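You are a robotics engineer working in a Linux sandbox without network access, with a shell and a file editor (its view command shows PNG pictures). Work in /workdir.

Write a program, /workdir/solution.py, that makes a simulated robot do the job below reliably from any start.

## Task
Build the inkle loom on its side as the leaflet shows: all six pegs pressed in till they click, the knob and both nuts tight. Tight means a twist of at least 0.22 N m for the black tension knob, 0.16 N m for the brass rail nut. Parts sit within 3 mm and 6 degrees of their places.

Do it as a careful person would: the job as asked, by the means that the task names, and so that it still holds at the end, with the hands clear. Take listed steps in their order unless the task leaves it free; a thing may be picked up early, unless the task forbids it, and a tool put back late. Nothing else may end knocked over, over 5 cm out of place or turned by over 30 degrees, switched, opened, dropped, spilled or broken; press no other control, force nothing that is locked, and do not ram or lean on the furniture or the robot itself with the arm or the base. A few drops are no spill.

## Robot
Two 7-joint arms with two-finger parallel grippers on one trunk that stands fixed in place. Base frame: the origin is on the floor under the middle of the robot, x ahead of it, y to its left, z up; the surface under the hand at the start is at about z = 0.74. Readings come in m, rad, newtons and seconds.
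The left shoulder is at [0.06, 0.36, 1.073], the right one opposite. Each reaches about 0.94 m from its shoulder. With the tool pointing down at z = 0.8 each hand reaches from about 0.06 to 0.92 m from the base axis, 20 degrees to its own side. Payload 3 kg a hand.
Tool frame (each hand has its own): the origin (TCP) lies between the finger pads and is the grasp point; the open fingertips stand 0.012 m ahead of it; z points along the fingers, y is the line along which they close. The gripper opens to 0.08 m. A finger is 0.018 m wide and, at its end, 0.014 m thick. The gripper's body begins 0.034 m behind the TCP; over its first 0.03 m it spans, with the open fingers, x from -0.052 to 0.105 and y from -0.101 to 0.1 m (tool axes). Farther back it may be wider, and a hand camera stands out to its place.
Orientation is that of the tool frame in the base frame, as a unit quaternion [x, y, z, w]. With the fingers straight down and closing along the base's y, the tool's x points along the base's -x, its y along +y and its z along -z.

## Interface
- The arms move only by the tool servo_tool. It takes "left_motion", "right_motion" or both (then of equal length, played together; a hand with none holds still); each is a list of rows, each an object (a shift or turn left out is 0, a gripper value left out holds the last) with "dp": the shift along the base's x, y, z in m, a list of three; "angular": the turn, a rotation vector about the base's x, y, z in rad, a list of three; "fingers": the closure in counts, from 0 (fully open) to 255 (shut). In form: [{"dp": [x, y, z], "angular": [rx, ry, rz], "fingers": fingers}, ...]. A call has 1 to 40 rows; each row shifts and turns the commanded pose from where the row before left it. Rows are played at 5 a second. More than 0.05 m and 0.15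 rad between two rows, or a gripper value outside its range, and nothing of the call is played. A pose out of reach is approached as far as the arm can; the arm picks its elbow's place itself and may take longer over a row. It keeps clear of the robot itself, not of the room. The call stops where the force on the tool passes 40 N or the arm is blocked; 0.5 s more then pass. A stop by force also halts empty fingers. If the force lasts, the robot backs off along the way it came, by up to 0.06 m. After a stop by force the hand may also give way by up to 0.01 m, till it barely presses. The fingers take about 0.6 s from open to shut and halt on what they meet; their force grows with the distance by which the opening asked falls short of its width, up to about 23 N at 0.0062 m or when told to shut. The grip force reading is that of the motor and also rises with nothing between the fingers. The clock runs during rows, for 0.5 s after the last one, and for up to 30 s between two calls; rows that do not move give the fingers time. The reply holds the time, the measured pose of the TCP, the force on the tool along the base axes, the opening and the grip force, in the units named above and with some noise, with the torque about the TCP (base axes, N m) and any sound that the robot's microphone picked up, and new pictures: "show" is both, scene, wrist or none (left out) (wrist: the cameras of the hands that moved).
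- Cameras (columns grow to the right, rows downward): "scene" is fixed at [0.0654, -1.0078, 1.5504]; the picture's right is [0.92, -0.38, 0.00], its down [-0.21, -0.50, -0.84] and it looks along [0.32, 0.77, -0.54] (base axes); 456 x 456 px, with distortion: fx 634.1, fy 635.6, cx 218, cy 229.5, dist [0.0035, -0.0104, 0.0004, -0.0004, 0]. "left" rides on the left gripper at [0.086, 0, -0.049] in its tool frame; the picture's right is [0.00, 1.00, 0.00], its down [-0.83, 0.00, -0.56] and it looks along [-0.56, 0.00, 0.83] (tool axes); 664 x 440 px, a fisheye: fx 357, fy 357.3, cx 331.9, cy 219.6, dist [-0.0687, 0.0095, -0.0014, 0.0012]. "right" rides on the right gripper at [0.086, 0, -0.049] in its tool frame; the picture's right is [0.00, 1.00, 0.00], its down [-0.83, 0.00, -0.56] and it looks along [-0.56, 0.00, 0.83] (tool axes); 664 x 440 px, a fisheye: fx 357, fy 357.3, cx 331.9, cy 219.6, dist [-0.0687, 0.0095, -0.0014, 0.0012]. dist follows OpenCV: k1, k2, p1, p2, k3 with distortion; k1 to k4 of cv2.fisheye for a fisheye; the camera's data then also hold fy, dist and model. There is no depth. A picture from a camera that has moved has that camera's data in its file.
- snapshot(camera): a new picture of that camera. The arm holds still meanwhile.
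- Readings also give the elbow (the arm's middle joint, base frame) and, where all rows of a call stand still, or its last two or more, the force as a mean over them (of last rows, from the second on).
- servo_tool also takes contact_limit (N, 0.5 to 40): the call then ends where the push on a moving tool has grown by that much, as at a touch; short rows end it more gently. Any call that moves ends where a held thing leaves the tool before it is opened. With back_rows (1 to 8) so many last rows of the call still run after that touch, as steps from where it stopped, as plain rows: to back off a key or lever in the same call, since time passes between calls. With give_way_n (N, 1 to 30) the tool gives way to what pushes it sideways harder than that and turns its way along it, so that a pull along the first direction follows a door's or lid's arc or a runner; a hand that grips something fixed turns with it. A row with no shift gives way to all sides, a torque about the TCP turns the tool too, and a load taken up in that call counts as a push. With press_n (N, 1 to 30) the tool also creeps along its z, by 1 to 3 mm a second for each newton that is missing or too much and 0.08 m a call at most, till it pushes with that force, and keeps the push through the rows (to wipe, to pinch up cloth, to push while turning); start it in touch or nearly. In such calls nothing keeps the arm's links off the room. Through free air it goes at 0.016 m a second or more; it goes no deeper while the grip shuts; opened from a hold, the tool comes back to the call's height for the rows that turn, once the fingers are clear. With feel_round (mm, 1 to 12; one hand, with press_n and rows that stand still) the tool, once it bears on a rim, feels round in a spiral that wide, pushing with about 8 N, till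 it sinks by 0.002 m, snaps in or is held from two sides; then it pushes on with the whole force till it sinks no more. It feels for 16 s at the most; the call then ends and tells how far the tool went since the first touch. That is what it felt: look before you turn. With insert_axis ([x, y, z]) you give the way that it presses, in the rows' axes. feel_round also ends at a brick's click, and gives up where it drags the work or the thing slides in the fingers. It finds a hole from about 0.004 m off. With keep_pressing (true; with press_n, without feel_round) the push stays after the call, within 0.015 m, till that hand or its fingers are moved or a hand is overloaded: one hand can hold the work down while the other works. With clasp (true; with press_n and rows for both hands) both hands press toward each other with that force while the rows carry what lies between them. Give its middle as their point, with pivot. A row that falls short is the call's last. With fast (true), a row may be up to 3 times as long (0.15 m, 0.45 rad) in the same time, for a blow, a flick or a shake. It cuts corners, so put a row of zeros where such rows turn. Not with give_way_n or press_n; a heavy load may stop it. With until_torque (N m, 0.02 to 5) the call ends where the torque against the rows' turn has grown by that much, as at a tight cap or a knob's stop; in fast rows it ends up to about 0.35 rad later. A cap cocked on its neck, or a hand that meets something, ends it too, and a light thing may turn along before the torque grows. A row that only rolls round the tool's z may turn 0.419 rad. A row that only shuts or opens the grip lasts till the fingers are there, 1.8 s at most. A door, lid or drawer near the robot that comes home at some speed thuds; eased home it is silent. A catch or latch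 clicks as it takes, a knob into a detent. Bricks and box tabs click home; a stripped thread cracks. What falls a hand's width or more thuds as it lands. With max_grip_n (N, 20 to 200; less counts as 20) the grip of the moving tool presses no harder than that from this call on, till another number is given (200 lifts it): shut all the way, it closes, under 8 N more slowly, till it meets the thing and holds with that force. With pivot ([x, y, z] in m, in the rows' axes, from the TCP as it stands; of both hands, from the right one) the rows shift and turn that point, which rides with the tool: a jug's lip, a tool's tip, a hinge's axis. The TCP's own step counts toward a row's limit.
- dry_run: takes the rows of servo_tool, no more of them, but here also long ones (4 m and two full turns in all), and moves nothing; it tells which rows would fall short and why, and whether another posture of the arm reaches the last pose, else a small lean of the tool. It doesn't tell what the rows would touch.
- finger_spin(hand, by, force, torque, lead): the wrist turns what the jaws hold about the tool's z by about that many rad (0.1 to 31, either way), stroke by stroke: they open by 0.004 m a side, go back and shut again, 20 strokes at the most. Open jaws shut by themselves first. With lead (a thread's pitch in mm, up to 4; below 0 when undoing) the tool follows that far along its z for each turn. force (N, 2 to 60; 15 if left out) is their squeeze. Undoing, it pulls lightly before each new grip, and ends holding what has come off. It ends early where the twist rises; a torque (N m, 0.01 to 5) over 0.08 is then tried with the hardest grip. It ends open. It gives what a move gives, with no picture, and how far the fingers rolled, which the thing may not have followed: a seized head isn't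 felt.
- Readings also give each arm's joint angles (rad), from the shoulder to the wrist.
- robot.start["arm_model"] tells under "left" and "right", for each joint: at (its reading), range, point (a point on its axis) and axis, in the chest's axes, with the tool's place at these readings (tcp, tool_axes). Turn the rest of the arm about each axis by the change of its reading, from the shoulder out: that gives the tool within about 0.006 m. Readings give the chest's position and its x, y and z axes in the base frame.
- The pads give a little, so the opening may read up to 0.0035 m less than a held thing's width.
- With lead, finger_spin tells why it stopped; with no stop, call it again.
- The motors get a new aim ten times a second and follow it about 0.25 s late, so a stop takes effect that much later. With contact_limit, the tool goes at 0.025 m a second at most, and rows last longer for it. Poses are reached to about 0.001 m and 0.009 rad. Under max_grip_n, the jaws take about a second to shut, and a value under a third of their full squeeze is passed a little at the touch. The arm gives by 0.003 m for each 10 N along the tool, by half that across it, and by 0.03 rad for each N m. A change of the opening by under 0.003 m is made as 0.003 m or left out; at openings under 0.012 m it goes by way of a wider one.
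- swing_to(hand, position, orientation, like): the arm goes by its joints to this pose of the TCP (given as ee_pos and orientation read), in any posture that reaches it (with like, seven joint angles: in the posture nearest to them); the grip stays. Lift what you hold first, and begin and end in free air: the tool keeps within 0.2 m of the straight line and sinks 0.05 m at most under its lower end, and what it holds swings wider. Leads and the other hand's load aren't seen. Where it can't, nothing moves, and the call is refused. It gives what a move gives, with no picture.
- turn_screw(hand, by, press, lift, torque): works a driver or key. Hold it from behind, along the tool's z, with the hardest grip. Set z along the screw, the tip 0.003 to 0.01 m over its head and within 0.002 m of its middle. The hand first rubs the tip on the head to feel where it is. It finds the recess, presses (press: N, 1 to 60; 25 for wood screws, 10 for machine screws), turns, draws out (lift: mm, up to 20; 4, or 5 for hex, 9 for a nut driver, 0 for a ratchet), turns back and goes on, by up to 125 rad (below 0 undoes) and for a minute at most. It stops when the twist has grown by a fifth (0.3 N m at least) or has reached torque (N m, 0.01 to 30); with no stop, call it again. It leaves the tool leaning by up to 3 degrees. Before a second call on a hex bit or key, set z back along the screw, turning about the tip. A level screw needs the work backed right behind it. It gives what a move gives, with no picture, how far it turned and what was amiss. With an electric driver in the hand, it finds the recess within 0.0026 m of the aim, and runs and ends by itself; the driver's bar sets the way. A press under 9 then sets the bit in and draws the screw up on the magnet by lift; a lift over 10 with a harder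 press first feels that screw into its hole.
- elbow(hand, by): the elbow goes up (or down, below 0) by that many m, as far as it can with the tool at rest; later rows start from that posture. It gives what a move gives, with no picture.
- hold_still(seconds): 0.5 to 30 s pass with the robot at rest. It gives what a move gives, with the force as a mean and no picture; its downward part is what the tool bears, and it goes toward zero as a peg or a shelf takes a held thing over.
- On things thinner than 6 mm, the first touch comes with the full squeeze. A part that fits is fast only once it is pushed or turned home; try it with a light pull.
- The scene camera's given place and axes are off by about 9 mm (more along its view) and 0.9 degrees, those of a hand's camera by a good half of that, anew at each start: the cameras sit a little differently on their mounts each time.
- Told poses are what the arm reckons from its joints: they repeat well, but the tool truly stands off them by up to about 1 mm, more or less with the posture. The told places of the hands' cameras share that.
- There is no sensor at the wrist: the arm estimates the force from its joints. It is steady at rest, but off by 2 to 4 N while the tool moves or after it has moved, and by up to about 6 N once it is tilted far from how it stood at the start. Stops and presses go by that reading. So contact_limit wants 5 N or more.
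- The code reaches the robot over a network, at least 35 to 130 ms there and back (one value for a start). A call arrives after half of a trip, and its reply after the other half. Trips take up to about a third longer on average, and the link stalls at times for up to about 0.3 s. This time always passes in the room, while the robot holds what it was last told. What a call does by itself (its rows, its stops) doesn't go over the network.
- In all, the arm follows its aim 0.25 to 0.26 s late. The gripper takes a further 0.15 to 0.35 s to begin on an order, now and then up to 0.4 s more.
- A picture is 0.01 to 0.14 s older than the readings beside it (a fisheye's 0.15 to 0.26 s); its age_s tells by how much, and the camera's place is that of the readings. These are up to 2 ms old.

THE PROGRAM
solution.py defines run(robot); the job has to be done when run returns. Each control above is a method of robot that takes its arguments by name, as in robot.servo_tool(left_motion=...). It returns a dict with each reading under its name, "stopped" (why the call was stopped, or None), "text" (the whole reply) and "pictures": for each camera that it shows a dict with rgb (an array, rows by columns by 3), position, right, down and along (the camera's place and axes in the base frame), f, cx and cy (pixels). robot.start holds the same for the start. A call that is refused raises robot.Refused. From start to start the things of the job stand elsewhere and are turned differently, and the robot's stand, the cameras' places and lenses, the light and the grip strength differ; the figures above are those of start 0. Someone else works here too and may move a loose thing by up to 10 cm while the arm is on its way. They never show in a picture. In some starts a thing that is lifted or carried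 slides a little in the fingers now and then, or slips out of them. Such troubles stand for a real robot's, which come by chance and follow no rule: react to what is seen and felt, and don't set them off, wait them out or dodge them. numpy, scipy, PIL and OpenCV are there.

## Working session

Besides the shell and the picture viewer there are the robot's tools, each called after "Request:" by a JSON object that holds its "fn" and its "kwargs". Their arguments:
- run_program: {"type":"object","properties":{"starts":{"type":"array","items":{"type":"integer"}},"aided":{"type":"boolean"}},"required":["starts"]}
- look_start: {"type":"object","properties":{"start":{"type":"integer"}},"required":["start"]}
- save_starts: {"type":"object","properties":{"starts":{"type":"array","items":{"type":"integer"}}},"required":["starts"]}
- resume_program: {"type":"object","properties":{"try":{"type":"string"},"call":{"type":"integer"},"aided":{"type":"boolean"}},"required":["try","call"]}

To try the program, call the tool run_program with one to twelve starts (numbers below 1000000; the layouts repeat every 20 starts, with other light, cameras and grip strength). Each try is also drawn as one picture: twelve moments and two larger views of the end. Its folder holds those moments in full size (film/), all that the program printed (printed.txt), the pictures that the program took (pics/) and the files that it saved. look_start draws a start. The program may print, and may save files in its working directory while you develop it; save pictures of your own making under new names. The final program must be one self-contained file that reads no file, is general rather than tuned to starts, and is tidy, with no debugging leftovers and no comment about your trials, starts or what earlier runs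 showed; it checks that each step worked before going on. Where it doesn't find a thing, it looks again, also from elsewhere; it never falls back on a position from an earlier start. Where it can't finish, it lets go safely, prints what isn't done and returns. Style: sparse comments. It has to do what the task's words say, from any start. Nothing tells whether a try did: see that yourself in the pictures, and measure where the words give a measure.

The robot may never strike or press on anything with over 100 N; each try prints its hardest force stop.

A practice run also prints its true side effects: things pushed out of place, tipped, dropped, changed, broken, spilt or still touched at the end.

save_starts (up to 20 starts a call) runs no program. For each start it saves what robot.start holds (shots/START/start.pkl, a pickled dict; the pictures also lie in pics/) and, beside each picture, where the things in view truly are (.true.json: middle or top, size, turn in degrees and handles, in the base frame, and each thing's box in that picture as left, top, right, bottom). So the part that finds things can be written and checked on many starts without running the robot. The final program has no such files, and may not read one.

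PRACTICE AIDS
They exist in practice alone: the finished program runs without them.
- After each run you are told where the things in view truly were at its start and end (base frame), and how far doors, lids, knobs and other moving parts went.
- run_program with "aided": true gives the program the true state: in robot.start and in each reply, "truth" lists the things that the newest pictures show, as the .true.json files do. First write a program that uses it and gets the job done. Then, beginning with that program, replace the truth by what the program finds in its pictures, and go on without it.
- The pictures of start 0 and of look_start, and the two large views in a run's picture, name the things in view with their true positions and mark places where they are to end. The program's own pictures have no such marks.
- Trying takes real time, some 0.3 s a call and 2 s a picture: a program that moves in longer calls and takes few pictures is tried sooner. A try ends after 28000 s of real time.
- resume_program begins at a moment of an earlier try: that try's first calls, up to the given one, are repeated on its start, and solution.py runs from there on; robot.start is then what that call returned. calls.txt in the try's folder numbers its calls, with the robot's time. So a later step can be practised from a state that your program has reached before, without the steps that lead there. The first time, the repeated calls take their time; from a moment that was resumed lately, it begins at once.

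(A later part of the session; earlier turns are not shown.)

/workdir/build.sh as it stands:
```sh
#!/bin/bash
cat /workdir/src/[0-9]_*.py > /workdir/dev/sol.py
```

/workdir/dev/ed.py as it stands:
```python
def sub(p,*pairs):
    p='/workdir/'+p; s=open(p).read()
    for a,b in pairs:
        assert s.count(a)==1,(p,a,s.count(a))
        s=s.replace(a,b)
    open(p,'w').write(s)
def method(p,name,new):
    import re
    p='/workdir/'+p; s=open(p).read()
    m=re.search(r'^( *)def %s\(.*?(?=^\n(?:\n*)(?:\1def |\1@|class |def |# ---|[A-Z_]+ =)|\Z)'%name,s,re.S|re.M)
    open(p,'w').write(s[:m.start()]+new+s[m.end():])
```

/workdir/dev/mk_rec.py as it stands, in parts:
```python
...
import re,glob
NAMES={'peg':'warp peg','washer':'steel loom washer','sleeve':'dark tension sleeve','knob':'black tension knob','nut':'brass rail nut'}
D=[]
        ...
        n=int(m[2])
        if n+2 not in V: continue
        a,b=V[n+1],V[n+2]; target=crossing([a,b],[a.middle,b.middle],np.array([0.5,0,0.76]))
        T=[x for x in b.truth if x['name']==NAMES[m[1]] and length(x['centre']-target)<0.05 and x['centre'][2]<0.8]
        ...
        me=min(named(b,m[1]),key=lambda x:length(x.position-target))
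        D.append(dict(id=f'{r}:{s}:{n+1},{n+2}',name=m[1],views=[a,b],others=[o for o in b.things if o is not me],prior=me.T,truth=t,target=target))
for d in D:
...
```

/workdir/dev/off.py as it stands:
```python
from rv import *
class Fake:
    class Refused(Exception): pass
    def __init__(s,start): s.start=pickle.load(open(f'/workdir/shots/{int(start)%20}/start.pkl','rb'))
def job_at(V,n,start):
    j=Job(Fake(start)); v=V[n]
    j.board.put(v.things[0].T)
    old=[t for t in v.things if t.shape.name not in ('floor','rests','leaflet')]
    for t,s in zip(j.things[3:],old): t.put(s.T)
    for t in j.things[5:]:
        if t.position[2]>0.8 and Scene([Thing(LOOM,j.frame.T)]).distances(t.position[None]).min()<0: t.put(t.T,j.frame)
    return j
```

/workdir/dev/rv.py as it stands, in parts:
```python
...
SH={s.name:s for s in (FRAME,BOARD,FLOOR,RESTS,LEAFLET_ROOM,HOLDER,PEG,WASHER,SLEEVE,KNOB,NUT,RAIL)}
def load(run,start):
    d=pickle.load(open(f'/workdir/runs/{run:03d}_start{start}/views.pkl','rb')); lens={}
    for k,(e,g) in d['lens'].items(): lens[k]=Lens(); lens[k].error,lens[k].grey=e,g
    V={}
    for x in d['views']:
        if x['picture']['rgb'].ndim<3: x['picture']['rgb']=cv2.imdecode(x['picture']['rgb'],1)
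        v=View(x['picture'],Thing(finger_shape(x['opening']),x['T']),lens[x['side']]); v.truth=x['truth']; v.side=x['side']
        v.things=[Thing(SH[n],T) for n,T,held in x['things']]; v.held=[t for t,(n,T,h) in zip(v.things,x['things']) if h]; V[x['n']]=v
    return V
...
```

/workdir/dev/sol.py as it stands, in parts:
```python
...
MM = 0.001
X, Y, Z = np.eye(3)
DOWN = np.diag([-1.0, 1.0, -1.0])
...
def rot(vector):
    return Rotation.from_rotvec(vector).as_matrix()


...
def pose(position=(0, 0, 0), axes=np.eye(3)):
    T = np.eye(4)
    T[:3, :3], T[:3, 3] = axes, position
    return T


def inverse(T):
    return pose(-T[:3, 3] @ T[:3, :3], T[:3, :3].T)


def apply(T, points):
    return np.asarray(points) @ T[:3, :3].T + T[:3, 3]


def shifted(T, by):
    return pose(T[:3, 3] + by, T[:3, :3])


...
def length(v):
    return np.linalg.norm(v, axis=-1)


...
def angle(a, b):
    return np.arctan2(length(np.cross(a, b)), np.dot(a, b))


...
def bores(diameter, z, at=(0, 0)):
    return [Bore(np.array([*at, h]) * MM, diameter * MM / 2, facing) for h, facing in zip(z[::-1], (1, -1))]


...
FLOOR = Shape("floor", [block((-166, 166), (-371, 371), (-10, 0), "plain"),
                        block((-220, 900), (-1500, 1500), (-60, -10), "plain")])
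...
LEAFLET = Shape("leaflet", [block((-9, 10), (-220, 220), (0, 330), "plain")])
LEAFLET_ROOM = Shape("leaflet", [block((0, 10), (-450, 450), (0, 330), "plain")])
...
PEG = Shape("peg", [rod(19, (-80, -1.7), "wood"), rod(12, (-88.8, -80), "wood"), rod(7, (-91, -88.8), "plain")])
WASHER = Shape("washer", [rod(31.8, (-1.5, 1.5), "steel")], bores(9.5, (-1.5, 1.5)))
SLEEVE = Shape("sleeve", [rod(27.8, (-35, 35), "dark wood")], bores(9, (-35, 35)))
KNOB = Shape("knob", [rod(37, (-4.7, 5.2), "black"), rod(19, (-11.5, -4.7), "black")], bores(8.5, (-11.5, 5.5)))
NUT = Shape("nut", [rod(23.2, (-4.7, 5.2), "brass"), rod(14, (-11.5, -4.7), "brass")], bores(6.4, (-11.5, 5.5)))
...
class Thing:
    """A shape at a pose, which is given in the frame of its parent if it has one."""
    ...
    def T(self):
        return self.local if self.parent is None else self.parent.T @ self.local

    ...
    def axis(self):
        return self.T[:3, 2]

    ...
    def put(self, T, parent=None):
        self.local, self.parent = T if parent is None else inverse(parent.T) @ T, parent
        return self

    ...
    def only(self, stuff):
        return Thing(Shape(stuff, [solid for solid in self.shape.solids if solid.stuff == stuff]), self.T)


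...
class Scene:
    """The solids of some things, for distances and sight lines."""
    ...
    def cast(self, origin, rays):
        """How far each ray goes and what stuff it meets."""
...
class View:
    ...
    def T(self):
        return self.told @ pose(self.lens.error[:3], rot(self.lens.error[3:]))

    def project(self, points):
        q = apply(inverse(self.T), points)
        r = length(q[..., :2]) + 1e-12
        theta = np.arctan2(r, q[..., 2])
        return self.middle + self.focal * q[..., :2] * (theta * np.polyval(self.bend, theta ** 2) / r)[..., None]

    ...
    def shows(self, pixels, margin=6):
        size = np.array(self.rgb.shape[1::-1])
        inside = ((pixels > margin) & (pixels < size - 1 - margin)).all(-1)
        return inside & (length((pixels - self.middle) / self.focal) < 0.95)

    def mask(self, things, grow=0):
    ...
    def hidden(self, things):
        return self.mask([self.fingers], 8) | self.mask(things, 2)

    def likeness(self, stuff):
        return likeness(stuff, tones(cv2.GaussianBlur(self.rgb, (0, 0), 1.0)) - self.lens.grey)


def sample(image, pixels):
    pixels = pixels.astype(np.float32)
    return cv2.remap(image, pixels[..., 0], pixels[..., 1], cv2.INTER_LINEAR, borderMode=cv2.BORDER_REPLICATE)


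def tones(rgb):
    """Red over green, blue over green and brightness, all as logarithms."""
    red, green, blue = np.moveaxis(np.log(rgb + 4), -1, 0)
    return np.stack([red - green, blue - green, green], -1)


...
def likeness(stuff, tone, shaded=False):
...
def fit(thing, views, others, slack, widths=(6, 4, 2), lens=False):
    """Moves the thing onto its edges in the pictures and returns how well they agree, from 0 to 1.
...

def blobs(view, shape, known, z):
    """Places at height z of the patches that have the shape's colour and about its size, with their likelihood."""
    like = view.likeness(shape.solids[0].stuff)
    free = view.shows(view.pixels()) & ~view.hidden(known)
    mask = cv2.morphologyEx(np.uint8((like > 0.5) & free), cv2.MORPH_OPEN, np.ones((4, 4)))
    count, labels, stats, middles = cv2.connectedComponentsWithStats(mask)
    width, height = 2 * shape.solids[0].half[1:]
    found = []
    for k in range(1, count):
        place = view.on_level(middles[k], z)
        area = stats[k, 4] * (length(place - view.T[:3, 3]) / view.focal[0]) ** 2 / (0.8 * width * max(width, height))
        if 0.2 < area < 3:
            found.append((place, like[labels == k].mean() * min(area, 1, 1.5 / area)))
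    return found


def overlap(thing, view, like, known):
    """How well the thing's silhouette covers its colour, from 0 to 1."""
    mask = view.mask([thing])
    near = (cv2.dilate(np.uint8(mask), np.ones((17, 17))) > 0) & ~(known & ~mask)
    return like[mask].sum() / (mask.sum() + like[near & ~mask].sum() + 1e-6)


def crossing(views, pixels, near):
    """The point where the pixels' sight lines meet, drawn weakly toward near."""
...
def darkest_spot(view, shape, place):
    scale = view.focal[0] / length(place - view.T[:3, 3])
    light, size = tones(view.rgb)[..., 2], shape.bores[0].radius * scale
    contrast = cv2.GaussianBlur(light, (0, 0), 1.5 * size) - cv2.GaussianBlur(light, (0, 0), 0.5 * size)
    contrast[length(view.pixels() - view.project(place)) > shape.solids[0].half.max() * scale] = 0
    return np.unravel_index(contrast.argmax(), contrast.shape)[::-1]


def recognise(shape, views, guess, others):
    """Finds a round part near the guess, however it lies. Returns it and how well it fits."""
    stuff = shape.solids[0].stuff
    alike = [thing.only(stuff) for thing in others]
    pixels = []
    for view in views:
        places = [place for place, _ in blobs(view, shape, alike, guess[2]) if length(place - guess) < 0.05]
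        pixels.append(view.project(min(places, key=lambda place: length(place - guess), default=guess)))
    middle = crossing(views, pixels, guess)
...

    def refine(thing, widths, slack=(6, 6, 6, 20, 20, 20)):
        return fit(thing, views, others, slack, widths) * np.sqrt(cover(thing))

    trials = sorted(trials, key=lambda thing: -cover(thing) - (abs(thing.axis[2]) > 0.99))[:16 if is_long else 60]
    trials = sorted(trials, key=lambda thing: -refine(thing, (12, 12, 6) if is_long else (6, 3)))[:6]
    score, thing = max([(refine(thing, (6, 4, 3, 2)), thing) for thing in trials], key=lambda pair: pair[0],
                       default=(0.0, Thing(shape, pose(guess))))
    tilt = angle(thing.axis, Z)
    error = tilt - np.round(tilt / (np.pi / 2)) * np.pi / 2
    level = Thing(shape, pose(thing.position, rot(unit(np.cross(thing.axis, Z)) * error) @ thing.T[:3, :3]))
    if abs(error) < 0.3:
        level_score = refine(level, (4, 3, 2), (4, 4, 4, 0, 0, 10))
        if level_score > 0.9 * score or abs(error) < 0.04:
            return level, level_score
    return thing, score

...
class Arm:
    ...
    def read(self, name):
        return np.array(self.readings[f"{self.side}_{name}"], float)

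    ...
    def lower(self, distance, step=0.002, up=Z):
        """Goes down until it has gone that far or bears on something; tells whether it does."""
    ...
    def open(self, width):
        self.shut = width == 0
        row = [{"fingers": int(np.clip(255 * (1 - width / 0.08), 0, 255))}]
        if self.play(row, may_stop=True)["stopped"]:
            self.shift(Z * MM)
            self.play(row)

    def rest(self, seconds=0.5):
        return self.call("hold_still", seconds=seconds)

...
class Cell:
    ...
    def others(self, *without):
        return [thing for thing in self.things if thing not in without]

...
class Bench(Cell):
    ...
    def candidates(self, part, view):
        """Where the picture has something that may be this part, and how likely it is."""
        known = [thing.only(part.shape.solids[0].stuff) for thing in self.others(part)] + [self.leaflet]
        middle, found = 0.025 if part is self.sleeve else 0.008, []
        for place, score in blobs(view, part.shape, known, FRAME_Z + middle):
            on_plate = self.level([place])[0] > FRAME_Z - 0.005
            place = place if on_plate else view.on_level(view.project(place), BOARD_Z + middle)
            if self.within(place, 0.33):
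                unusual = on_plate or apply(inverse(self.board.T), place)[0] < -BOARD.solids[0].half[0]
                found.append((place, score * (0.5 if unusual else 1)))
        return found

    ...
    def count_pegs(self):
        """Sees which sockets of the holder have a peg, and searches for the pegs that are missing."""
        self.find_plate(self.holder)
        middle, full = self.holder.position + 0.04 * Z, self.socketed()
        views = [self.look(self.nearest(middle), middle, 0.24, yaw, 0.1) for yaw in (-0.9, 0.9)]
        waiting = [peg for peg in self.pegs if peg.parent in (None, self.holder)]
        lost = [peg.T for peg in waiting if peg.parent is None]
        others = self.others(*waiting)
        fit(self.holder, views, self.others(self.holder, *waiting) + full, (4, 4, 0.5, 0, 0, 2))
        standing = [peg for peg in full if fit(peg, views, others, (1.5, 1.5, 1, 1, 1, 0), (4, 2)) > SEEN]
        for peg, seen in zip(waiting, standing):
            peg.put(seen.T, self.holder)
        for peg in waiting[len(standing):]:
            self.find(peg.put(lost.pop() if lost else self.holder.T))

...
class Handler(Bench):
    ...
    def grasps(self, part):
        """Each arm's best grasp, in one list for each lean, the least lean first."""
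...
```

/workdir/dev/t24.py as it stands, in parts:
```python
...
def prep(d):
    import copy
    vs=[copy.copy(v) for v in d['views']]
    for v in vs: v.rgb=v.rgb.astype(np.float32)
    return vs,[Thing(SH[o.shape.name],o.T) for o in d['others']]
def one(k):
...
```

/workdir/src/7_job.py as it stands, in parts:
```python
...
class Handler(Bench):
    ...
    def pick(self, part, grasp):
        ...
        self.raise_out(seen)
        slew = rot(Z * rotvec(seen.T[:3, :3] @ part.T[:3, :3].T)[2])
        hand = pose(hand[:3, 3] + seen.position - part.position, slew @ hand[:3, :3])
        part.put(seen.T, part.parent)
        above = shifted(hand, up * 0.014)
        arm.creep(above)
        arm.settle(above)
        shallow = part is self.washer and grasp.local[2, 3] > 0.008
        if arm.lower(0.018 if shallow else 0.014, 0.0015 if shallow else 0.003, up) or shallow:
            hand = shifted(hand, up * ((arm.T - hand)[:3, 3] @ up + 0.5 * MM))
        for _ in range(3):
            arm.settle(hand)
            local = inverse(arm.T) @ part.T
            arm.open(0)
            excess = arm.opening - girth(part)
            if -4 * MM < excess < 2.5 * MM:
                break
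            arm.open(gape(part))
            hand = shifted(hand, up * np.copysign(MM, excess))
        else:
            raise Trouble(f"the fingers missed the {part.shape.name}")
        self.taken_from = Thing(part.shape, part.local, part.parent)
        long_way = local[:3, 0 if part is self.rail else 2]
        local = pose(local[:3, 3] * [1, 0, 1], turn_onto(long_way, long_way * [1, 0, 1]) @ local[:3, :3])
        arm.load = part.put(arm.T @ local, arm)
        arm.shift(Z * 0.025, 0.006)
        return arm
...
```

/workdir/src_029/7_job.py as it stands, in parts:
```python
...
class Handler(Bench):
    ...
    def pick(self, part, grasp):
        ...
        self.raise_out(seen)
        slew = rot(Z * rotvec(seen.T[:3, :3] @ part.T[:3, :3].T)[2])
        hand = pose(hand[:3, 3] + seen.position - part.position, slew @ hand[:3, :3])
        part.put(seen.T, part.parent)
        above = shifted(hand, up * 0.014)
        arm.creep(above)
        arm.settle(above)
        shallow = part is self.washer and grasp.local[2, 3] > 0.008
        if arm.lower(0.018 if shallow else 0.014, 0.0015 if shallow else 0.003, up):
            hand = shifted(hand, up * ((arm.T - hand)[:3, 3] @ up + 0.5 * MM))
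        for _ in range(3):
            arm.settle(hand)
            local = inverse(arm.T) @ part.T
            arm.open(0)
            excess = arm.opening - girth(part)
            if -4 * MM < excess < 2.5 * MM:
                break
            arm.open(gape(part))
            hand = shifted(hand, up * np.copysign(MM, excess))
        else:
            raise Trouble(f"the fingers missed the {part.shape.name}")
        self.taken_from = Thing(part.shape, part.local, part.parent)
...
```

```bash
cd /workdir; grep -n "slipped" runs/037_start136/log.txt | head -2; awk '/press_in/{f=1} f' runs/037_start136/log.txt | head -70 | cut -c1-170
```

```text
55:   TROUBLE the peg slipped out of the fingers [#114 p18]
press_in peg (-35, 0) [#90 p16 t93]
 fetch peg (-35, 0) [#90 p16 t93]
  pick peg left yaw-2.36 pitch0.00 lean-0.00 local[-0.  0. -6.] m0.14 [#90 p16 t93]
   fit holder q0.71 moved [ 0.3  0.2 -0.2] turn [-0.   0.   0.1] err[ 0.4  0.1 -0.2] tilt 0.0/0 p17
   fit holder q0.88 moved [-0.1 -0.1  0.2] turn [-0.  0.  0.] err[ 0.3 -0.   0.1] tilt 0.0/0 p18
   fit peg q0.54 moved [-0.  -0.2 -0.1] turn [-0.  0.  0.] err[0.5 0.3 0.2] tilt 0.2/0 p18
   q peg 0.62
   q peg 0.48
    #110 servo_tool left [535.6 247.  841.2] F [0.1, 2.6, -0.7] Tz -0.01 w 0.0175 
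 engage left (-35, 0) [#111 p18 t117]
  sight_peg left [#111 p18 t117]
    #114 servo_tool left [ 638.  -115.3  990.2] F [-0.5, 1.8, -0.4] Tz -0.12 w 0.0 stopped in row 11 (left hand): the held thing left the tool heard: thud
   TROUBLE the peg slipped out of the fingers [#114 p18]
recover peg (-35, 0) [#114 p18 t121]
 find_plate frame [#114 p18 t121]
  match frame [#122 p19 t135]
   fit frame q0.84 moved [0.5 2.9 0.2] turn [0.  0.  0.8] err[-0.6  1.2 -0.3] tilt 0.0/0 p19
   -> True
 count_pegs [#122 p19 t135]
  find_plate holder [#122 p19 t135]
   match holder [#130 p20 t145]
    fit holder q0.80 moved [-0.8  1.8  0.1] turn [-0.  -0.   0.1] err[ 0.2 -0.2  0.1] tilt 0.0/0 p20
    -> True
  fit holder q0.70 moved [ 0.   0.1 -0. ] turn [-0.  0.  0.] err[ 0.2 -0.1  0.1] tilt 0.0/0 p22
  fit peg q0.01 moved [-0.1 -0.2 -0.1] turn [ 0. -0. -0.] err[  0.1 -54.9   0.5] tilt 0.0/0 p22
  fit peg q0.56 moved [ 0.   0.1 -0.2] turn [-0.3  0.   0. ] err[0.3 0.2 0.4] tilt 0.3/0 p22
  fit peg q0.50 moved [ 0.2 -0.  -0.4] turn [ 0.2 -0.  -0. ] err[0.3 0.4 0.2] tilt 0.2/0 p22
  fit peg q0.55 moved [ 0.   0.1 -0.3] turn [-0.2 -0.1  0. ] err[0.4 0.4 0.4] tilt 0.2/0 p22
  fit peg q0.63 moved [ 0.1  0.1 -0.5] turn [-0.2  0.2  0. ] err[0.2 0.2 0.1] tilt 0.3/0 p22
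  fit peg q0.56 moved [ 0.1  0.  -0.5] turn [ 0.  -0.2 -0. ] err[0.5 0.5 0.1] tilt 0.2/0 p22
  find peg [#140 p22 t156]
   examine peg [#140 p22 t156]
    posture right [-0.   1.   0.7  1.1 -0.5  1.7  0.2] off [-0.4  0.1  0.7 -0.  -0.5  0.1  0.2] gap 0.270
    posture right [-0.8  0.7  1.   2.1 -0.8  0.7 -0.6] off [-1.   0.4  1.  -0.  -1.1  0.1  0.7] gap 0.254
    recognise peg q0.13 [ 763.  -113.9  741.3] err[ 47.6  -3.1 -36.7] tilt 90.0/90
    recognise peg q0.07 [ 604.7 -103.2  762.5] err[-51.3  42.4 -36.2] tilt 63.0/90
    recognise washer q0.04 [ 768.9 -132.   761. ] err[243.9 141.    3. ] tilt 19.5/0
    recognise sleeve q0.11 [ 666.  -103.5  787.1] err[ 81.  234.5   2.1] tilt 90.0/0
    recognise knob q0.06 [753.4 -81.3 756.4] err[234.8 291.1  -3.1] tilt 59.3/0
    -> False
   posture right [ 0.1  0.9  0.8  0.9 -0.3  1.9  0.7] off [-0.4  0.1  0.8 -0.  -0.5  0.   0.2] gap 0.412
   recognise peg q0.22 [ 792.3 -583.9  776.9] err[ 134.4 -452.3  -15.3] tilt 71.8/90
   recognise peg q0.09 [351.8 368.1 775.6] err[-160.3   27.9  -34.6] tilt 78.3/0
   examine peg 0.700 [#166 p26 t194]
    posture right [-0.8  1.1  0.8  1.1 -0.5  1.2 -1.5] off [-0.4  0.2  0.8 -0.  -0.8  0.1  0.3] gap 0.329
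    recognise peg q0.01 [ 794.4 -632.8  782.4] err[  97.2 -435.3    4.4] tilt 90.0/90
    -> False
   posture right [-0.2  0.5  0.9  1.6 -0.1  1.6  0.7] off [-0.8  0.2  0.9  0.  -0.3 -0.   0.2] gap 0.422
   recognise peg q0.25 [ 798.6 -589.3  773.5] err[  63.2 -455.7  -17.8] tilt 73.0/90
   examine peg 0 [#189 p30 t225]
    posture right [-0.9  0.9  0.7  1.4 -0.5  0.9 -0.7] off [-0.5  0.2  0.7 -0.  -0.7  0.1  0.4] gap 0.324
    recognise peg q0.08 [ 818.1 -585.5  793.3] err[  88.4 -455.1   -6.5] tilt 61.5/90
    -> False
   posture right [-0.6  0.5  0.7  1.5 -0.3  1.8  0.2] off [-0.6  0.1  0.7 -0.  -0.3  0.   0.2] gap 0.443
   posture right [-0.7  0.1  0.8  2.  -0.   1.6  0. ] off [-0.8  0.   0.8 -0.  -0.   0.   0. ] gap 0.461
   TROUBLE the peg is not in sight [#230 p37]
recover peg (-35, 0) [#230 p37 t265]
 find_plate frame [#230 p37 t265]
  posture right [ 0.1  0.9  0.7  0.9 -0.2  1.9  0.7] off [-0.4  0.1  0.7  0.  -0.5 -0.   0.2] gap 0.411
  match frame [#238 p38 t275]
   fit frame q0.85 moved [0.7 2.8 0.2] turn [ 0.  -0.   0.8] err[-0.4  1.2 -0.3] tilt 0.0/0 p38
   -> True
 count_pegs [#238 p38 t275]
  find_plate holder [#238 p38 t275]
   match holder [#246 p39 t286]
    fit holder q0.79 moved [-1.2  1.7  0.1] turn [-0. -0.  0.] err[-0.2 -0.3  0.1] tilt 0.0/0 p39
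    -> True
  fit holder q0.70 moved [ 0.5 -0.  -0.1] turn [0. 0. 0.] err[ 0.4 -0.3  0.1] tilt 0.0/0 p41
  fit peg q0.01 moved [ 0.1 -0.2 -0.1] turn [0.1 0.  0. ] err[  0.5 -55.    0.5] tilt 0.1/0 p41
  fit peg q0.61 moved [ 0.1  0.1 -0.3] turn [-0.1 -0.   0. ] err[0.5 0.2 0.3] tilt 0.1/0 p41
```

```bash
cd /workdir/dev; cat > e1.py <<'E'
from ed import *
sub('src/7_job.py',("""        if arm.lower(0.018 if shallow else 0.014, 0.0015 if shallow else 0.003, up) or shallow:
            hand = shifted(hand, up * ((arm.T - hand)[:3, 3] @ up + 0.5 * MM))
        for _ in range(3):
""","""        if arm.lower(0.018 if shallow else 0.014, 0.0015 if shallow else 0.003, up):
            hand = shifted(hand, up * ((arm.T - hand)[:3, 3] @ up + 0.5 * MM))
        elif shallow:
            hand = shifted(hand, up * min(0, 11.3 * MM - grasp.local[2, 3]))
        for _ in range(4):
"""),
("""            if -4 * MM < excess < 2.5 * MM:
""","""            # The washer's thin rim sinks into the pads; a wider reading means that they hold its rest.
            if -4 * MM < excess < (-0.4 if part is self.washer else 2.5) * MM:
"""),
("hand = shifted(hand, up * np.copysign(MM, excess))","hand = shifted(hand, up * (MM if excess > -4 * MM else -MM))"))
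E
python3 e1.py; ../build.sh; python3 rv.py raw 37:136:19,23,24,25
```

```text
(no output)
```

View /workdir/dev/a.png

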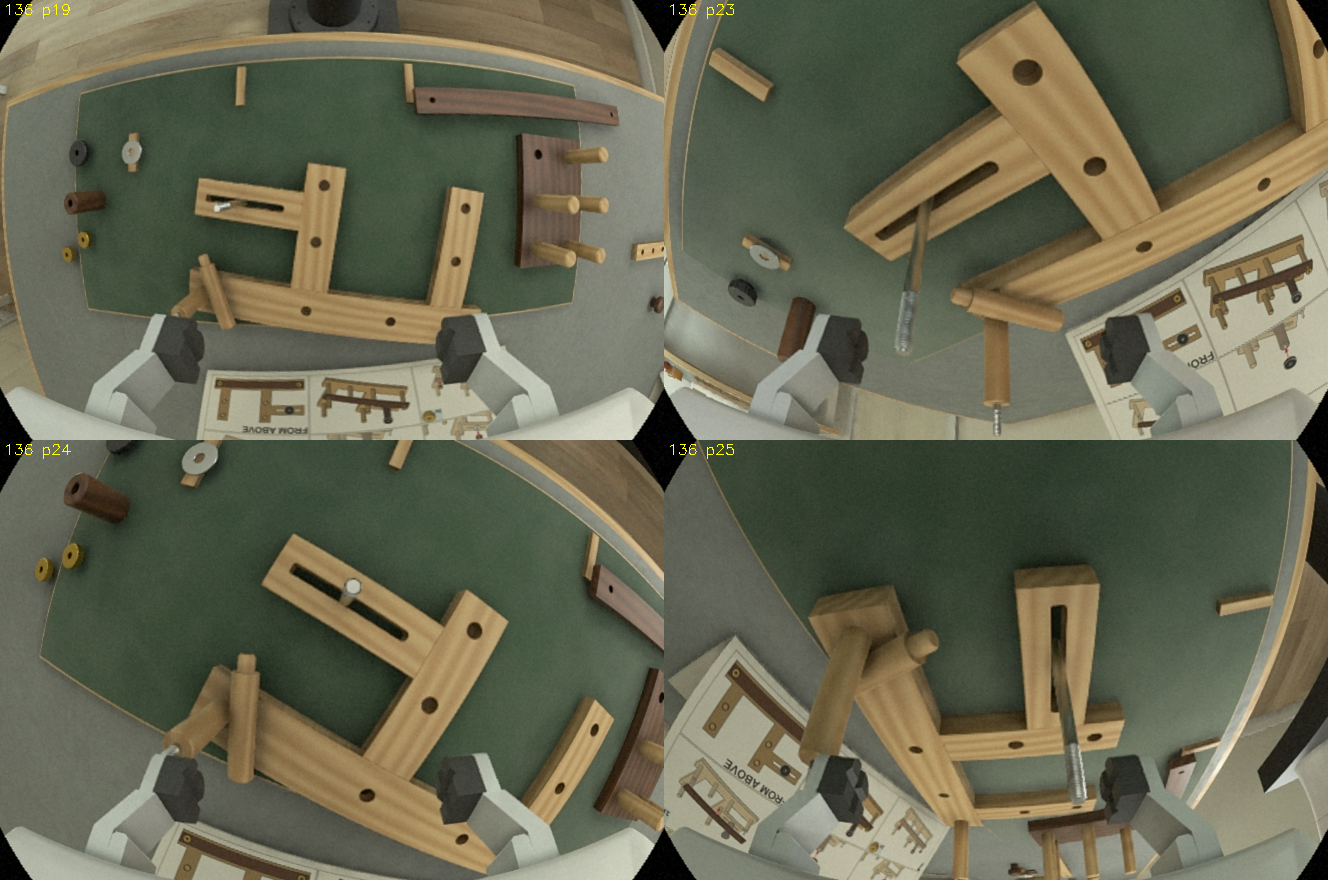

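```bash
cd /workdir; cat dev/drops.py; python3 dev/drops.py 2>&1 | tail -60 | cut -c1-200
```

```text
import re,sys,glob
for f in sorted(glob.glob('/workdir/runs/*/log.txt')):
    L=open(f).read().split('\n')
    for i,l in enumerate(L):
        m=re.search(r'TROUBLE the (\w+) (slipped|is not where)',l)
        if m and m[1] not in ('frame','holder'):
            nxt=[x.strip() for x in L[i+1:i+140] if re.search(r'recognise %s q0\.[3-9]'%m[1],x)]
            res=[x.strip() for x in L[i+1:i+220] if 'TROUBLE' in x or re.match(r' *pick ',x)]
            p=re.search(r'\[ *\S+ +\S+ +\S+ *\]',L[i-1])
            print(f.split('/')[-2],m[1],m[2][:4],re.sub(' +',' ',p[0]) if p and m[2]=='slipped' else '','->',re.sub(r' +',' ',re.sub(r'err\[.*?\]','',nxt[0][10:])) if nxt else '','|',res[0][:32] if res else '')
020_start0 nut slip [ 548.7 -395.5 900.2] -> nut q0.66 [ 569.3 -362.5 754.6] tilt 180.0/180 | pick nut right yaw1.83 pitch-0.5
020_start0 nut slip [ 614.9 -157.9 909.4] -> nut q0.62 [ 608.6 -228.3 754.6] tilt 180.0/180 | TROUBLE the fingers can't get at
020_start3 nut slip [ 396.9 -224.7 876.8] -> nut q0.72 [ 429. -202.4 755.1] tilt 180.0/180 | pick nut right yaw2.36 pitch-0.5
020_start3 nut slip [ 429.9 -256.1 918.9] -> nut q0.80 [ 433.4 -237. 761.2] tilt 0.0/0 | pick nut left yaw0.00 pitch0.00 
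020_start4 knob is n  -> knob q0.57 [ 655.4 -211.5 761.6] tilt 0.0/0 | pick knob right yaw0.26 pitch0.0
020_start4 knob is n  -> knob q0.61 [ 656. -210.6 760.3] tilt 0.0/0 | pick knob right yaw0.26 pitch0.0
020_start4 knob is n  -> knob q0.63 [ 654.6 -210.7 761.3] tilt 0.0/0 | pick knob right yaw0.26 pitch0.0
020_start4 knob is n  ->  | 
021_start11 knob is n  -> knob q0.55 [ 498.7 -499.4 750.2] tilt 0.0/0 | pick knob right yaw-1.57 pitch0.
021_start16 sleeve slip [ 584.8 -337.9 843.7] -> sleeve q0.73 [ 584.5 -340.6 784.8] tilt 0.0/0 | pick sleeve right yaw0.00 pitch0
021_start16 nut slip [ 637.3 -365.1 908.9] -> nut q0.81 [ 627. -362. 762.6] tilt 56.4/57 | pick nut right yaw-0.11 pitch-0.
021_start4 knob is n  -> knob q0.53 [ 631.3 -147.3 761.8] tilt 0.0/0 | pick knob left yaw-2.88 pitch0.0
021_start8 knob is n  -> knob q0.52 [ 340.8 -279.5 761.5] tilt 0.0/0 | pick knob left yaw0.00 pitch0.00
022_start15 rail slip [287.8 102.2 791.4] ->  | pick rail right yaw1.53 pitch-0.
023_start12 sleeve slip [ 572.8 -263.8 959.8] -> sleeve q0.69 [ 599.6 -305.6 784.3] tilt 0.0/0 | pick sleeve right yaw0.26 pitch0
023_start12 nut slip [ 419.4 -318.4 796.7] -> nut q0.73 [ 419.2 -316.6 761.4] tilt 0.0/0 | pick nut right yaw-2.88 pitch0.0
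023_start12 nut slip [ 419.3 -316.1 788.8] -> nut q0.73 [ 420.3 -315.3 761.4] tilt 0.0/0 | pick nut right yaw-2.88 pitch0.0
023_start12 nut slip [ 497.1 -276.3 910.9] ->  | 
023_start3 washer slip [502.5 204.6 873.1] ->  | TROUBLE the washer is not in sig
025_start12 knob is n  -> knob q0.58 [ 464.6 -359.5 760.5] tilt 0.0/0 | pick knob right yaw-1.57 pitch0.
025_start12 nut slip [ 581.5 -185.5 910.3] -> nut q0.75 [ 574.9 -239.9 760.8] tilt 0.0/0 | TROUBLE the fingers can't get at
025_start15 peg slip [546.2 97.8 979.7] -> peg q0.54 [647.4 192.8 748.6] tilt 101.8/102 | pick peg left yaw-2.36 pitch-0.0
025_start25 nut is n  -> nut q0.80 [ 555. -123.3 760.8] tilt 0.0/0 | pick nut left yaw2.09 pitch0.00 
025_start27 knob slip [ 486.2 -183. 795.9] -> knob q0.56 [ 485.9 -183.5 761.2] tilt 0.0/0 | pick knob right yaw-1.05 pitch0.
025_start27 knob is n  -> knob q0.54 [ 442.7 -115.6 761.4] tilt 0.0/0 | TROUBLE the fingers can't get at
025_start3 nut slip [ 397.7 -223.6 789.6] -> nut q0.78 [ 397.5 -223.8 761. ] tilt 0.0/0 | pick nut right yaw-0.79 pitch0.0
025_start3 nut slip [ 479.6 -158.6 804.2] -> nut q0.72 [ 465.7 -149.5 754.6] tilt 180.0/180 | pick nut right yaw2.09 pitch-0.4
027_start12 washer slip [ 522.1 -179.8 825.2] ->  | pick sleeve right yaw0.00 pitch0
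027_start12 nut slip [ 504.6 -274.1 910.3] -> nut q0.76 [ 456. -296. 760.9] tilt 0.0/0 | pick nut right yaw-1.31 pitch0.0
027_start15 rail slip [285.7 61.3 900.8] ->  | pick rail right yaw1.54 pitch-0.
027_start15 nut is n  -> nut q0.72 [ 455.9 -217.2 760.7] tilt 0.0/0 | pick nut left yaw0.00 pitch0.00 
027_start27 washer slip [504.6 191.8 827.4] ->  | pick sleeve right yaw0.00 pitch0
027_start31 knob is n  -> knob q0.54 [ 535.1 -261.2 762.1] tilt 0.0/0 | pick knob right yaw1.83 pitch-0.
027_start9 knob is n  -> knob q0.55 [ 376.3 -486.8 751.3] tilt 0.0/0 | pick knob right yaw-0.79 pitch0.
027_start9 knob slip [ 376.4 -486.1 870. ] -> knob q0.51 [ 368.7 -485.9 751.2] tilt 0.0/0 | pick knob right yaw2.09 pitch-0.
029_start1008 washer slip [ 363.9 -224.3 779.8] -> washer q0.55 [ 369.3 -233.4 758. ] tilt 23.2/23 | TROUBLE the fingers can't get at
029_start1012 knob slip [ 493.7 -272.8 858.8] -> knob q0.51 [ 492.9 -269.1 760.6] tilt 0.0/0 | pick knob right yaw1.57 pitch0.0
029_start1013 nut is n  -> nut q0.76 [ 596.5 -355.7 761.5] tilt 0.0/0 | pick nut right yaw0.00 pitch0.00
029_start1016 peg is n  ->  | pick peg left yaw3.14 pitch-0.00
029_start1016 peg is n  ->  | pick peg left yaw3.14 pitch-0.00
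029_start1017 rail slip [415.3 -47.6 907.3] ->  | TROUBLE the fingers can't get at
029_start1019 knob is n  -> knob q0.51 [ 553.5 -458.5 751.1] tilt 0.0/0 | pick knob right yaw2.62 pitch0.0
031_start108 peg slip [473.6 158. 983.3] -> peg q0.51 [473.3 113.5 759.5] tilt 90.0/90 | pick peg right yaw0.79 pitch0.00
031_start108 peg slip [589. -89.3 989.3] -> peg q0.41 [588.7 -91.1 757.9] tilt 90.0/90 | pick peg left yaw3.14 pitch-0.01
031_start108 peg slip [625.3 -97.3 775.2] -> peg q0.36 [468.6 159.2 764. ] tilt 90.0/90 | pick peg right yaw-0.08 pitch0.0
031_start108 peg is n  -> peg q0.38 [468.7 158.6 763.6] tilt 90.0/90 | pick peg right yaw0.57 pitch0.25
031_start108 peg slip [ 484.8 -200. 914.1] -> peg q0.64 [ 452.8 -219.8 760.8] tilt 100.1/90 | pick peg left yaw-2.89 pitch0.78
032_start113 knob slip [ 600.5 -221. 998.4] -> knob q0.57 [ 709.7 -194.3 748.6] tilt 158.9/154 | pick knob right yaw-0.02 pitch-0
032_start113 knob slip [ 656.2 -314.6 869.7] -> knob q0.45 [ 673. -371. 755.1] tilt 180.0/180 | pick knob right yaw1.31 pitch-0.
032_start113 nut slip [ 642.8 -417.6 804.4] -> nut q0.73 [ 638.5 -411.1 751.3] tilt 0.0/0 | pick nut right yaw1.57 pitch0.00
032_start114 washer slip [662.9 100.6 854.1] ->  | pick sleeve right yaw0.00 pitch0
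032_start123 knob slip [ 500.8 -197.6 906.4] -> knob q0.59 [ 506.4 -209. 761.2] tilt 0.0/0 | pick knob right yaw0.52 pitch0.0
032_start123 nut slip [ 384.3 -335.4 781.1] -> nut q0.67 [ 384.6 -337. 744.8] tilt 180.0/180 | pick nut right yaw3.14 pitch-0.5
037_start125 knob slip [ 552.8 -402. 874.9] -> knob q0.60 [ 556.1 -402.3 761.9] tilt 0.0/0 | pick knob right yaw2.09 pitch0.0
037_start126 knob is n  -> knob q0.52 [ 448. -261.5 761.6] tilt 0.0/0 | pick knob right yaw1.83 pitch0.0
037_start131 knob is n  -> knob q0.48 [ 420.4 -478.6 751.2] tilt 0.0/0 | pick knob right yaw1.83 pitch0.0
037_start136 peg slip [ 638. -115.3 990.2] -> peg q0.35 [ 771. -590.8 772.2] tilt 81.4/90 | TROUBLE the peg is not in sight 
037_start139 nut is n  -> nut q0.72 [ 586. -292.9 761.3] tilt 0.0/0 | pick nut right yaw0.00 pitch0.00
037_start142 rail slip [267.7 150.2 793.6] ->  | pick rail right yaw1.57 pitch0.0
```

```bash
cd /workdir/dev; cat > t31.py <<'E'
from off import *
np.set_printoptions(precision=3,suppress=True,linewidth=200)
V=load(37,136); j=job_at(V,25,136)
t=[x for x in V[24].truth if x['name']=='warp peg' and x['centre'][2]<0.79][0]; print(t)
views=[V[23],V[24],V[25]]
peg=min(j.pegs,key=lambda p:length(p.position-t['centre'])); peg.parent=None
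best=(0,None)
for yaw in np.radians(np.arange(0,360,10)):
    axes=rot(Z*yaw)@rot(Y*np.pi/2); th=Thing(PEG,pose(t['centre']+axes[:,2]*0.0455,axes))
    q=fit(th,views,j.others(peg),(6,6,6,20,20,20),(12,12,6,4,3,2))
    if q>0.2: print(np.degrees(yaw).round(),round(q,2),th.axis,(apply(th.T,[0,0,-0.0455])-t['centre'])*1000)
    if q>best[0]: best=q,th
peg.put(best[1].T)
for m in (2,1.2,0.5):
    j.margin=m*MM
    G=[g for gs in j.grasps(peg) for g in gs]; print(m,len(G))
    for g in G[:8]: print(g.arm.side,round(g.lean,2),g.local[:3,3],round(g.merit,2))
E
python3 t31.py
```

```text
{'name': 'warp peg', 'centre': [0.696, -0.152, 0.778], 'size': [0.019, 0.019, 0.091], 'yaw': 106.0, 'tilt': 90, 'foot_top_z': [0.767, 0.79]}
0.0 0.45 [ 0.964  0.266 -0.015] [ 1.152  0.282 -0.028]
10.0 0.45 [ 0.964  0.267 -0.015] [ 1.162  0.289 -0.025]
20.0 0.45 [ 0.964  0.267 -0.015] [ 1.157  0.299 -0.017]
30.0 0.45 [ 0.963  0.267 -0.014] [ 1.122  0.308 -0.002]
180.0 0.26 [-0.979 -0.203 -0.006] [ 3.509  1.968 -0.777]
190.0 0.33 [-0.957 -0.282 -0.071] [ 3.115  0.753 -1.329]
200.0 0.33 [-0.957 -0.283 -0.07 ] [ 3.08   0.728 -1.298]
210.0 0.33 [-0.957 -0.284 -0.068] [ 3.2    0.731 -1.302]
280.0 0.2 [ 0.268 -0.957 -0.109] [ 2.954  6.396 -3.219]
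2 1
right -1.34 [-0.016  0.     0.005] -0.77
1.2 1
right -1.34 [-0.015  0.     0.004] -0.63
0.5 1
right -1.34 [-0.015  0.     0.004] -0.6
```

```bash
cd /workdir/dev; cat > e1.py <<'E'
from ed import *
s=open('/workdir/src/3_vision.py').read()
a=s.index("def recognise(")
s=s[:a]+'''def stances(tilts, step):
    return [rot(Z * yaw) @ rot(Y * tilt) for tilt in np.radians(tilts)
            for yaw in np.radians(np.arange(0, 360, step if tilt % np.pi else 360))]


def peg_trials(views, guess, others):
    """Fallen pegs near the guess that would cover the most wood which nothing else accounts for."""
    heights = {90: (0.7495, 0.7595, 0.7785), 78: (0.755, 0.769), 65: (0.772,), 45: (0.785,)}
    lies = [(axes, z) for tilt in heights for axes in stances([tilt], 15) for z in heights[tilt]]
    grid = np.mgrid[-0.048:0.05:0.006, -0.048:0.05:0.006, 0:1].reshape(3, -1).T + [*guess[:2], 0]
    points = np.array([grid[:, None] + Z * z + np.outer(np.linspace(-0.04, 0.04, 9), axes[:, 2]) for axes, z in lies])
    votes = 0
    for view in views:
        like = likeness("wood", tones(view.rgb) - view.lens.grey, shaded=True)
        known = view.hidden([thing for thing in others if thing.shape not in (FLOOR, LEAFLET_ROOM)])
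        gain = np.float32(np.where(known, 0.4 * like, like) - 0.4) * view.shows(view.pixels())
        gain = cv2.GaussianBlur(gain, (0, 0), 0.005 * view.focal[0] / length(guess - view.T[:3, 3]))
        votes += sample(gain, view.project(points.reshape(len(lies), -1, 3))).reshape(points.shape[:3]).sum(2)
    best = [(lies[k][0], points[k, votes[k].argmax(), 4]) for k in np.argsort(-votes.max(1))[:12]]
    return [Thing(PEG, pose(middle, axes) @ turn @ pose(Z * 0.0455))
            for (axes, middle), turn in product(best, (pose(), pose(axes=DOWN)))]


def part_trials(shape, views, guess, others):
    """The part in every stance, set by its patches of colour, by what lies under it and by its bore."""
    pixels, trials = [], []
    for view in views:
        places = [place for place, _ in blobs(view, shape, alike(shape, others), guess[2])]
        place = min(places, key=lambda place: length(place - guess), default=guess)
        pixels.append(view.project(place if length(place - guess) < 0.05 else guess))
    middle = crossing(views, pixels, guess)
    for axes in {SLEEVE: stances((0, 90), 15), WASHER: [np.eye(3)]}.get(shape) or stances((0, 30, 50, 90, 180), 30):
        thing = Thing(shape, pose(middle, axes))
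        centres = [view.pixels()[view.mask([thing])] for view in views]
        if all(len(c) for c in centres):
            trials.append(thing.put(shifted(thing.T, middle - crossing(views, [c.mean(0) for c in centres], middle))))
    ground = middle[2] + 0.02 - Scene(others).cast(middle + 0.02 * Z, -Z[None])[0][0]
    trials += [Thing(shape, shifted(thing.T, Z * (ground - thing.bottom))) for thing in trials]
    for pair in combinations(views, min(2, len(views))) if shape in (KNOB, NUT) else ():
        mouth = crossing(pair, [darkest_spot(view, shape, middle) for view in pair], middle)
        trials += [Thing(shape, pose(mouth - axes @ shape.bores[int(axes[2, 2] < 0)].centre, axes))
                   for axes in stances((0, 25, 180), 30)]
    return trials


def recognise(shape, views, guess, others):
    """Finds a round part near the guess, however it lies. Returns it and how well it fits."""
    colours = [(view, view.likeness(shape.solids[0].stuff), view.mask(alike(shape, others), 2)) for view in views]

    def cover(thing):
        return np.mean([overlap(thing, *colour) for colour in colours])

    def refine(thing, widths, slack=(6, 6, 6, 20, 20, 20)):
        return fit(thing, views, others, slack, widths) * np.sqrt(cover(thing))

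    trials = peg_trials(views, guess, others) if shape is PEG else part_trials(shape, views, guess, others)
    count, widths = (24, (12, 12, 6)) if shape in (PEG, SLEEVE) else (60, (6, 3))
    trials = sorted(trials, key=lambda thing: -cover(thing) - (abs(thing.axis[2]) > 0.99))[:count]
    trials = sorted(trials, key=lambda thing: -refine(thing, widths))[:6]
    score, thing = max([(refine(thing, (6, 4, 3, 2)), thing) for thing in trials], key=lambda pair: pair[0],
                       default=(0.0, Thing(shape, pose(guess))))
'''+s[s.index("    tilt = angle(thing.axis, Z)"):]
s=s.replace('''def blobs(view, shape, known, z):''','''def alike(shape, things):
    return [thing.only(shape.solids[0].stuff) for thing in things]


def blobs(view, shape, known, z):''')
s=s.replace("if 0.2 < area < 3:","if (0.03 if shape is PEG else 0.2) < area < 3:")
open('/workdir/src/3_vision.py','w').write(s)
sub('src/6_bench.py',
("known = [thing.only(part.shape.solids[0].stuff) for thing in self.others(part)] + [self.leaflet]","known = alike(part.shape, self.others(part)) + [self.leaflet]"),
("""        for peg, seen in zip(waiting, standing):
            peg.put(seen.T, self.holder)
        for peg in waiting[len(standing):]:
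""","""        for peg, seen in zip(waiting[::-1], standing[::-1]):
            peg.put(seen.T, self.holder)
        for peg in waiting[::-1][len(standing):]:
"""))
sub('dev/rv.py',("v.things=[Thing(SH[n],T) for n,T,held in x['things']]","v.things=[Thing(shape_of(n,T,x['things'][0][1]),T) for n,T,held in x['things']]"),
("def load(","def shape_of(n,T,board): return LEAFLET if n=='leaflet' and length((inverse(board)@T)[:3,3]-[0.185,0,-0.01])>0.004 else SH[n]\ndef load("))
sub('dev/t24.py',("Thing(SH[o.shape.name],o.T)","Thing(shape_of(o.shape.name,o.T,d['others'][0].T),o.T)"))
sub('dev/mk_rec.py',("a,b=V[n+1],V[n+2];","a,b=V[n+1],V[n+2+(r>=37)];"),("if n+2 not in V","if n+3 not in V"),("views=[a,b]","views=[a,b]+[V[n+2]]*(r>=37)"))
E
python3 e1.py; ../build.sh; awk 'length>120' sol.py; time python3 mk_rec.py; time python3 t24.py peg
```

```text
14 25:15:48,49 peg q0.58 [ 8.1  3.6 -2.4] tilt 78/102
54 25:31:45,46 peg q0.25 [ -4.4 -16.5  24.1] tilt 128/90
56 25:9:72,73 peg q0.30 [ 6.7 42.4 25.9] tilt 55/113
166 29:1014:44,45 peg q0.20 [ -2.9   4.2 -13.3] tilt 51/43
('peg', 90) 10 min 0.48 mean 0.55bash: 11010 Killed                     python3 mk_rec.py

real	6m51.020s
user	0m41.534s
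sys	2m40.348s

real	0m6.919s
user	0m11.091s
sys	0m0.475s
```

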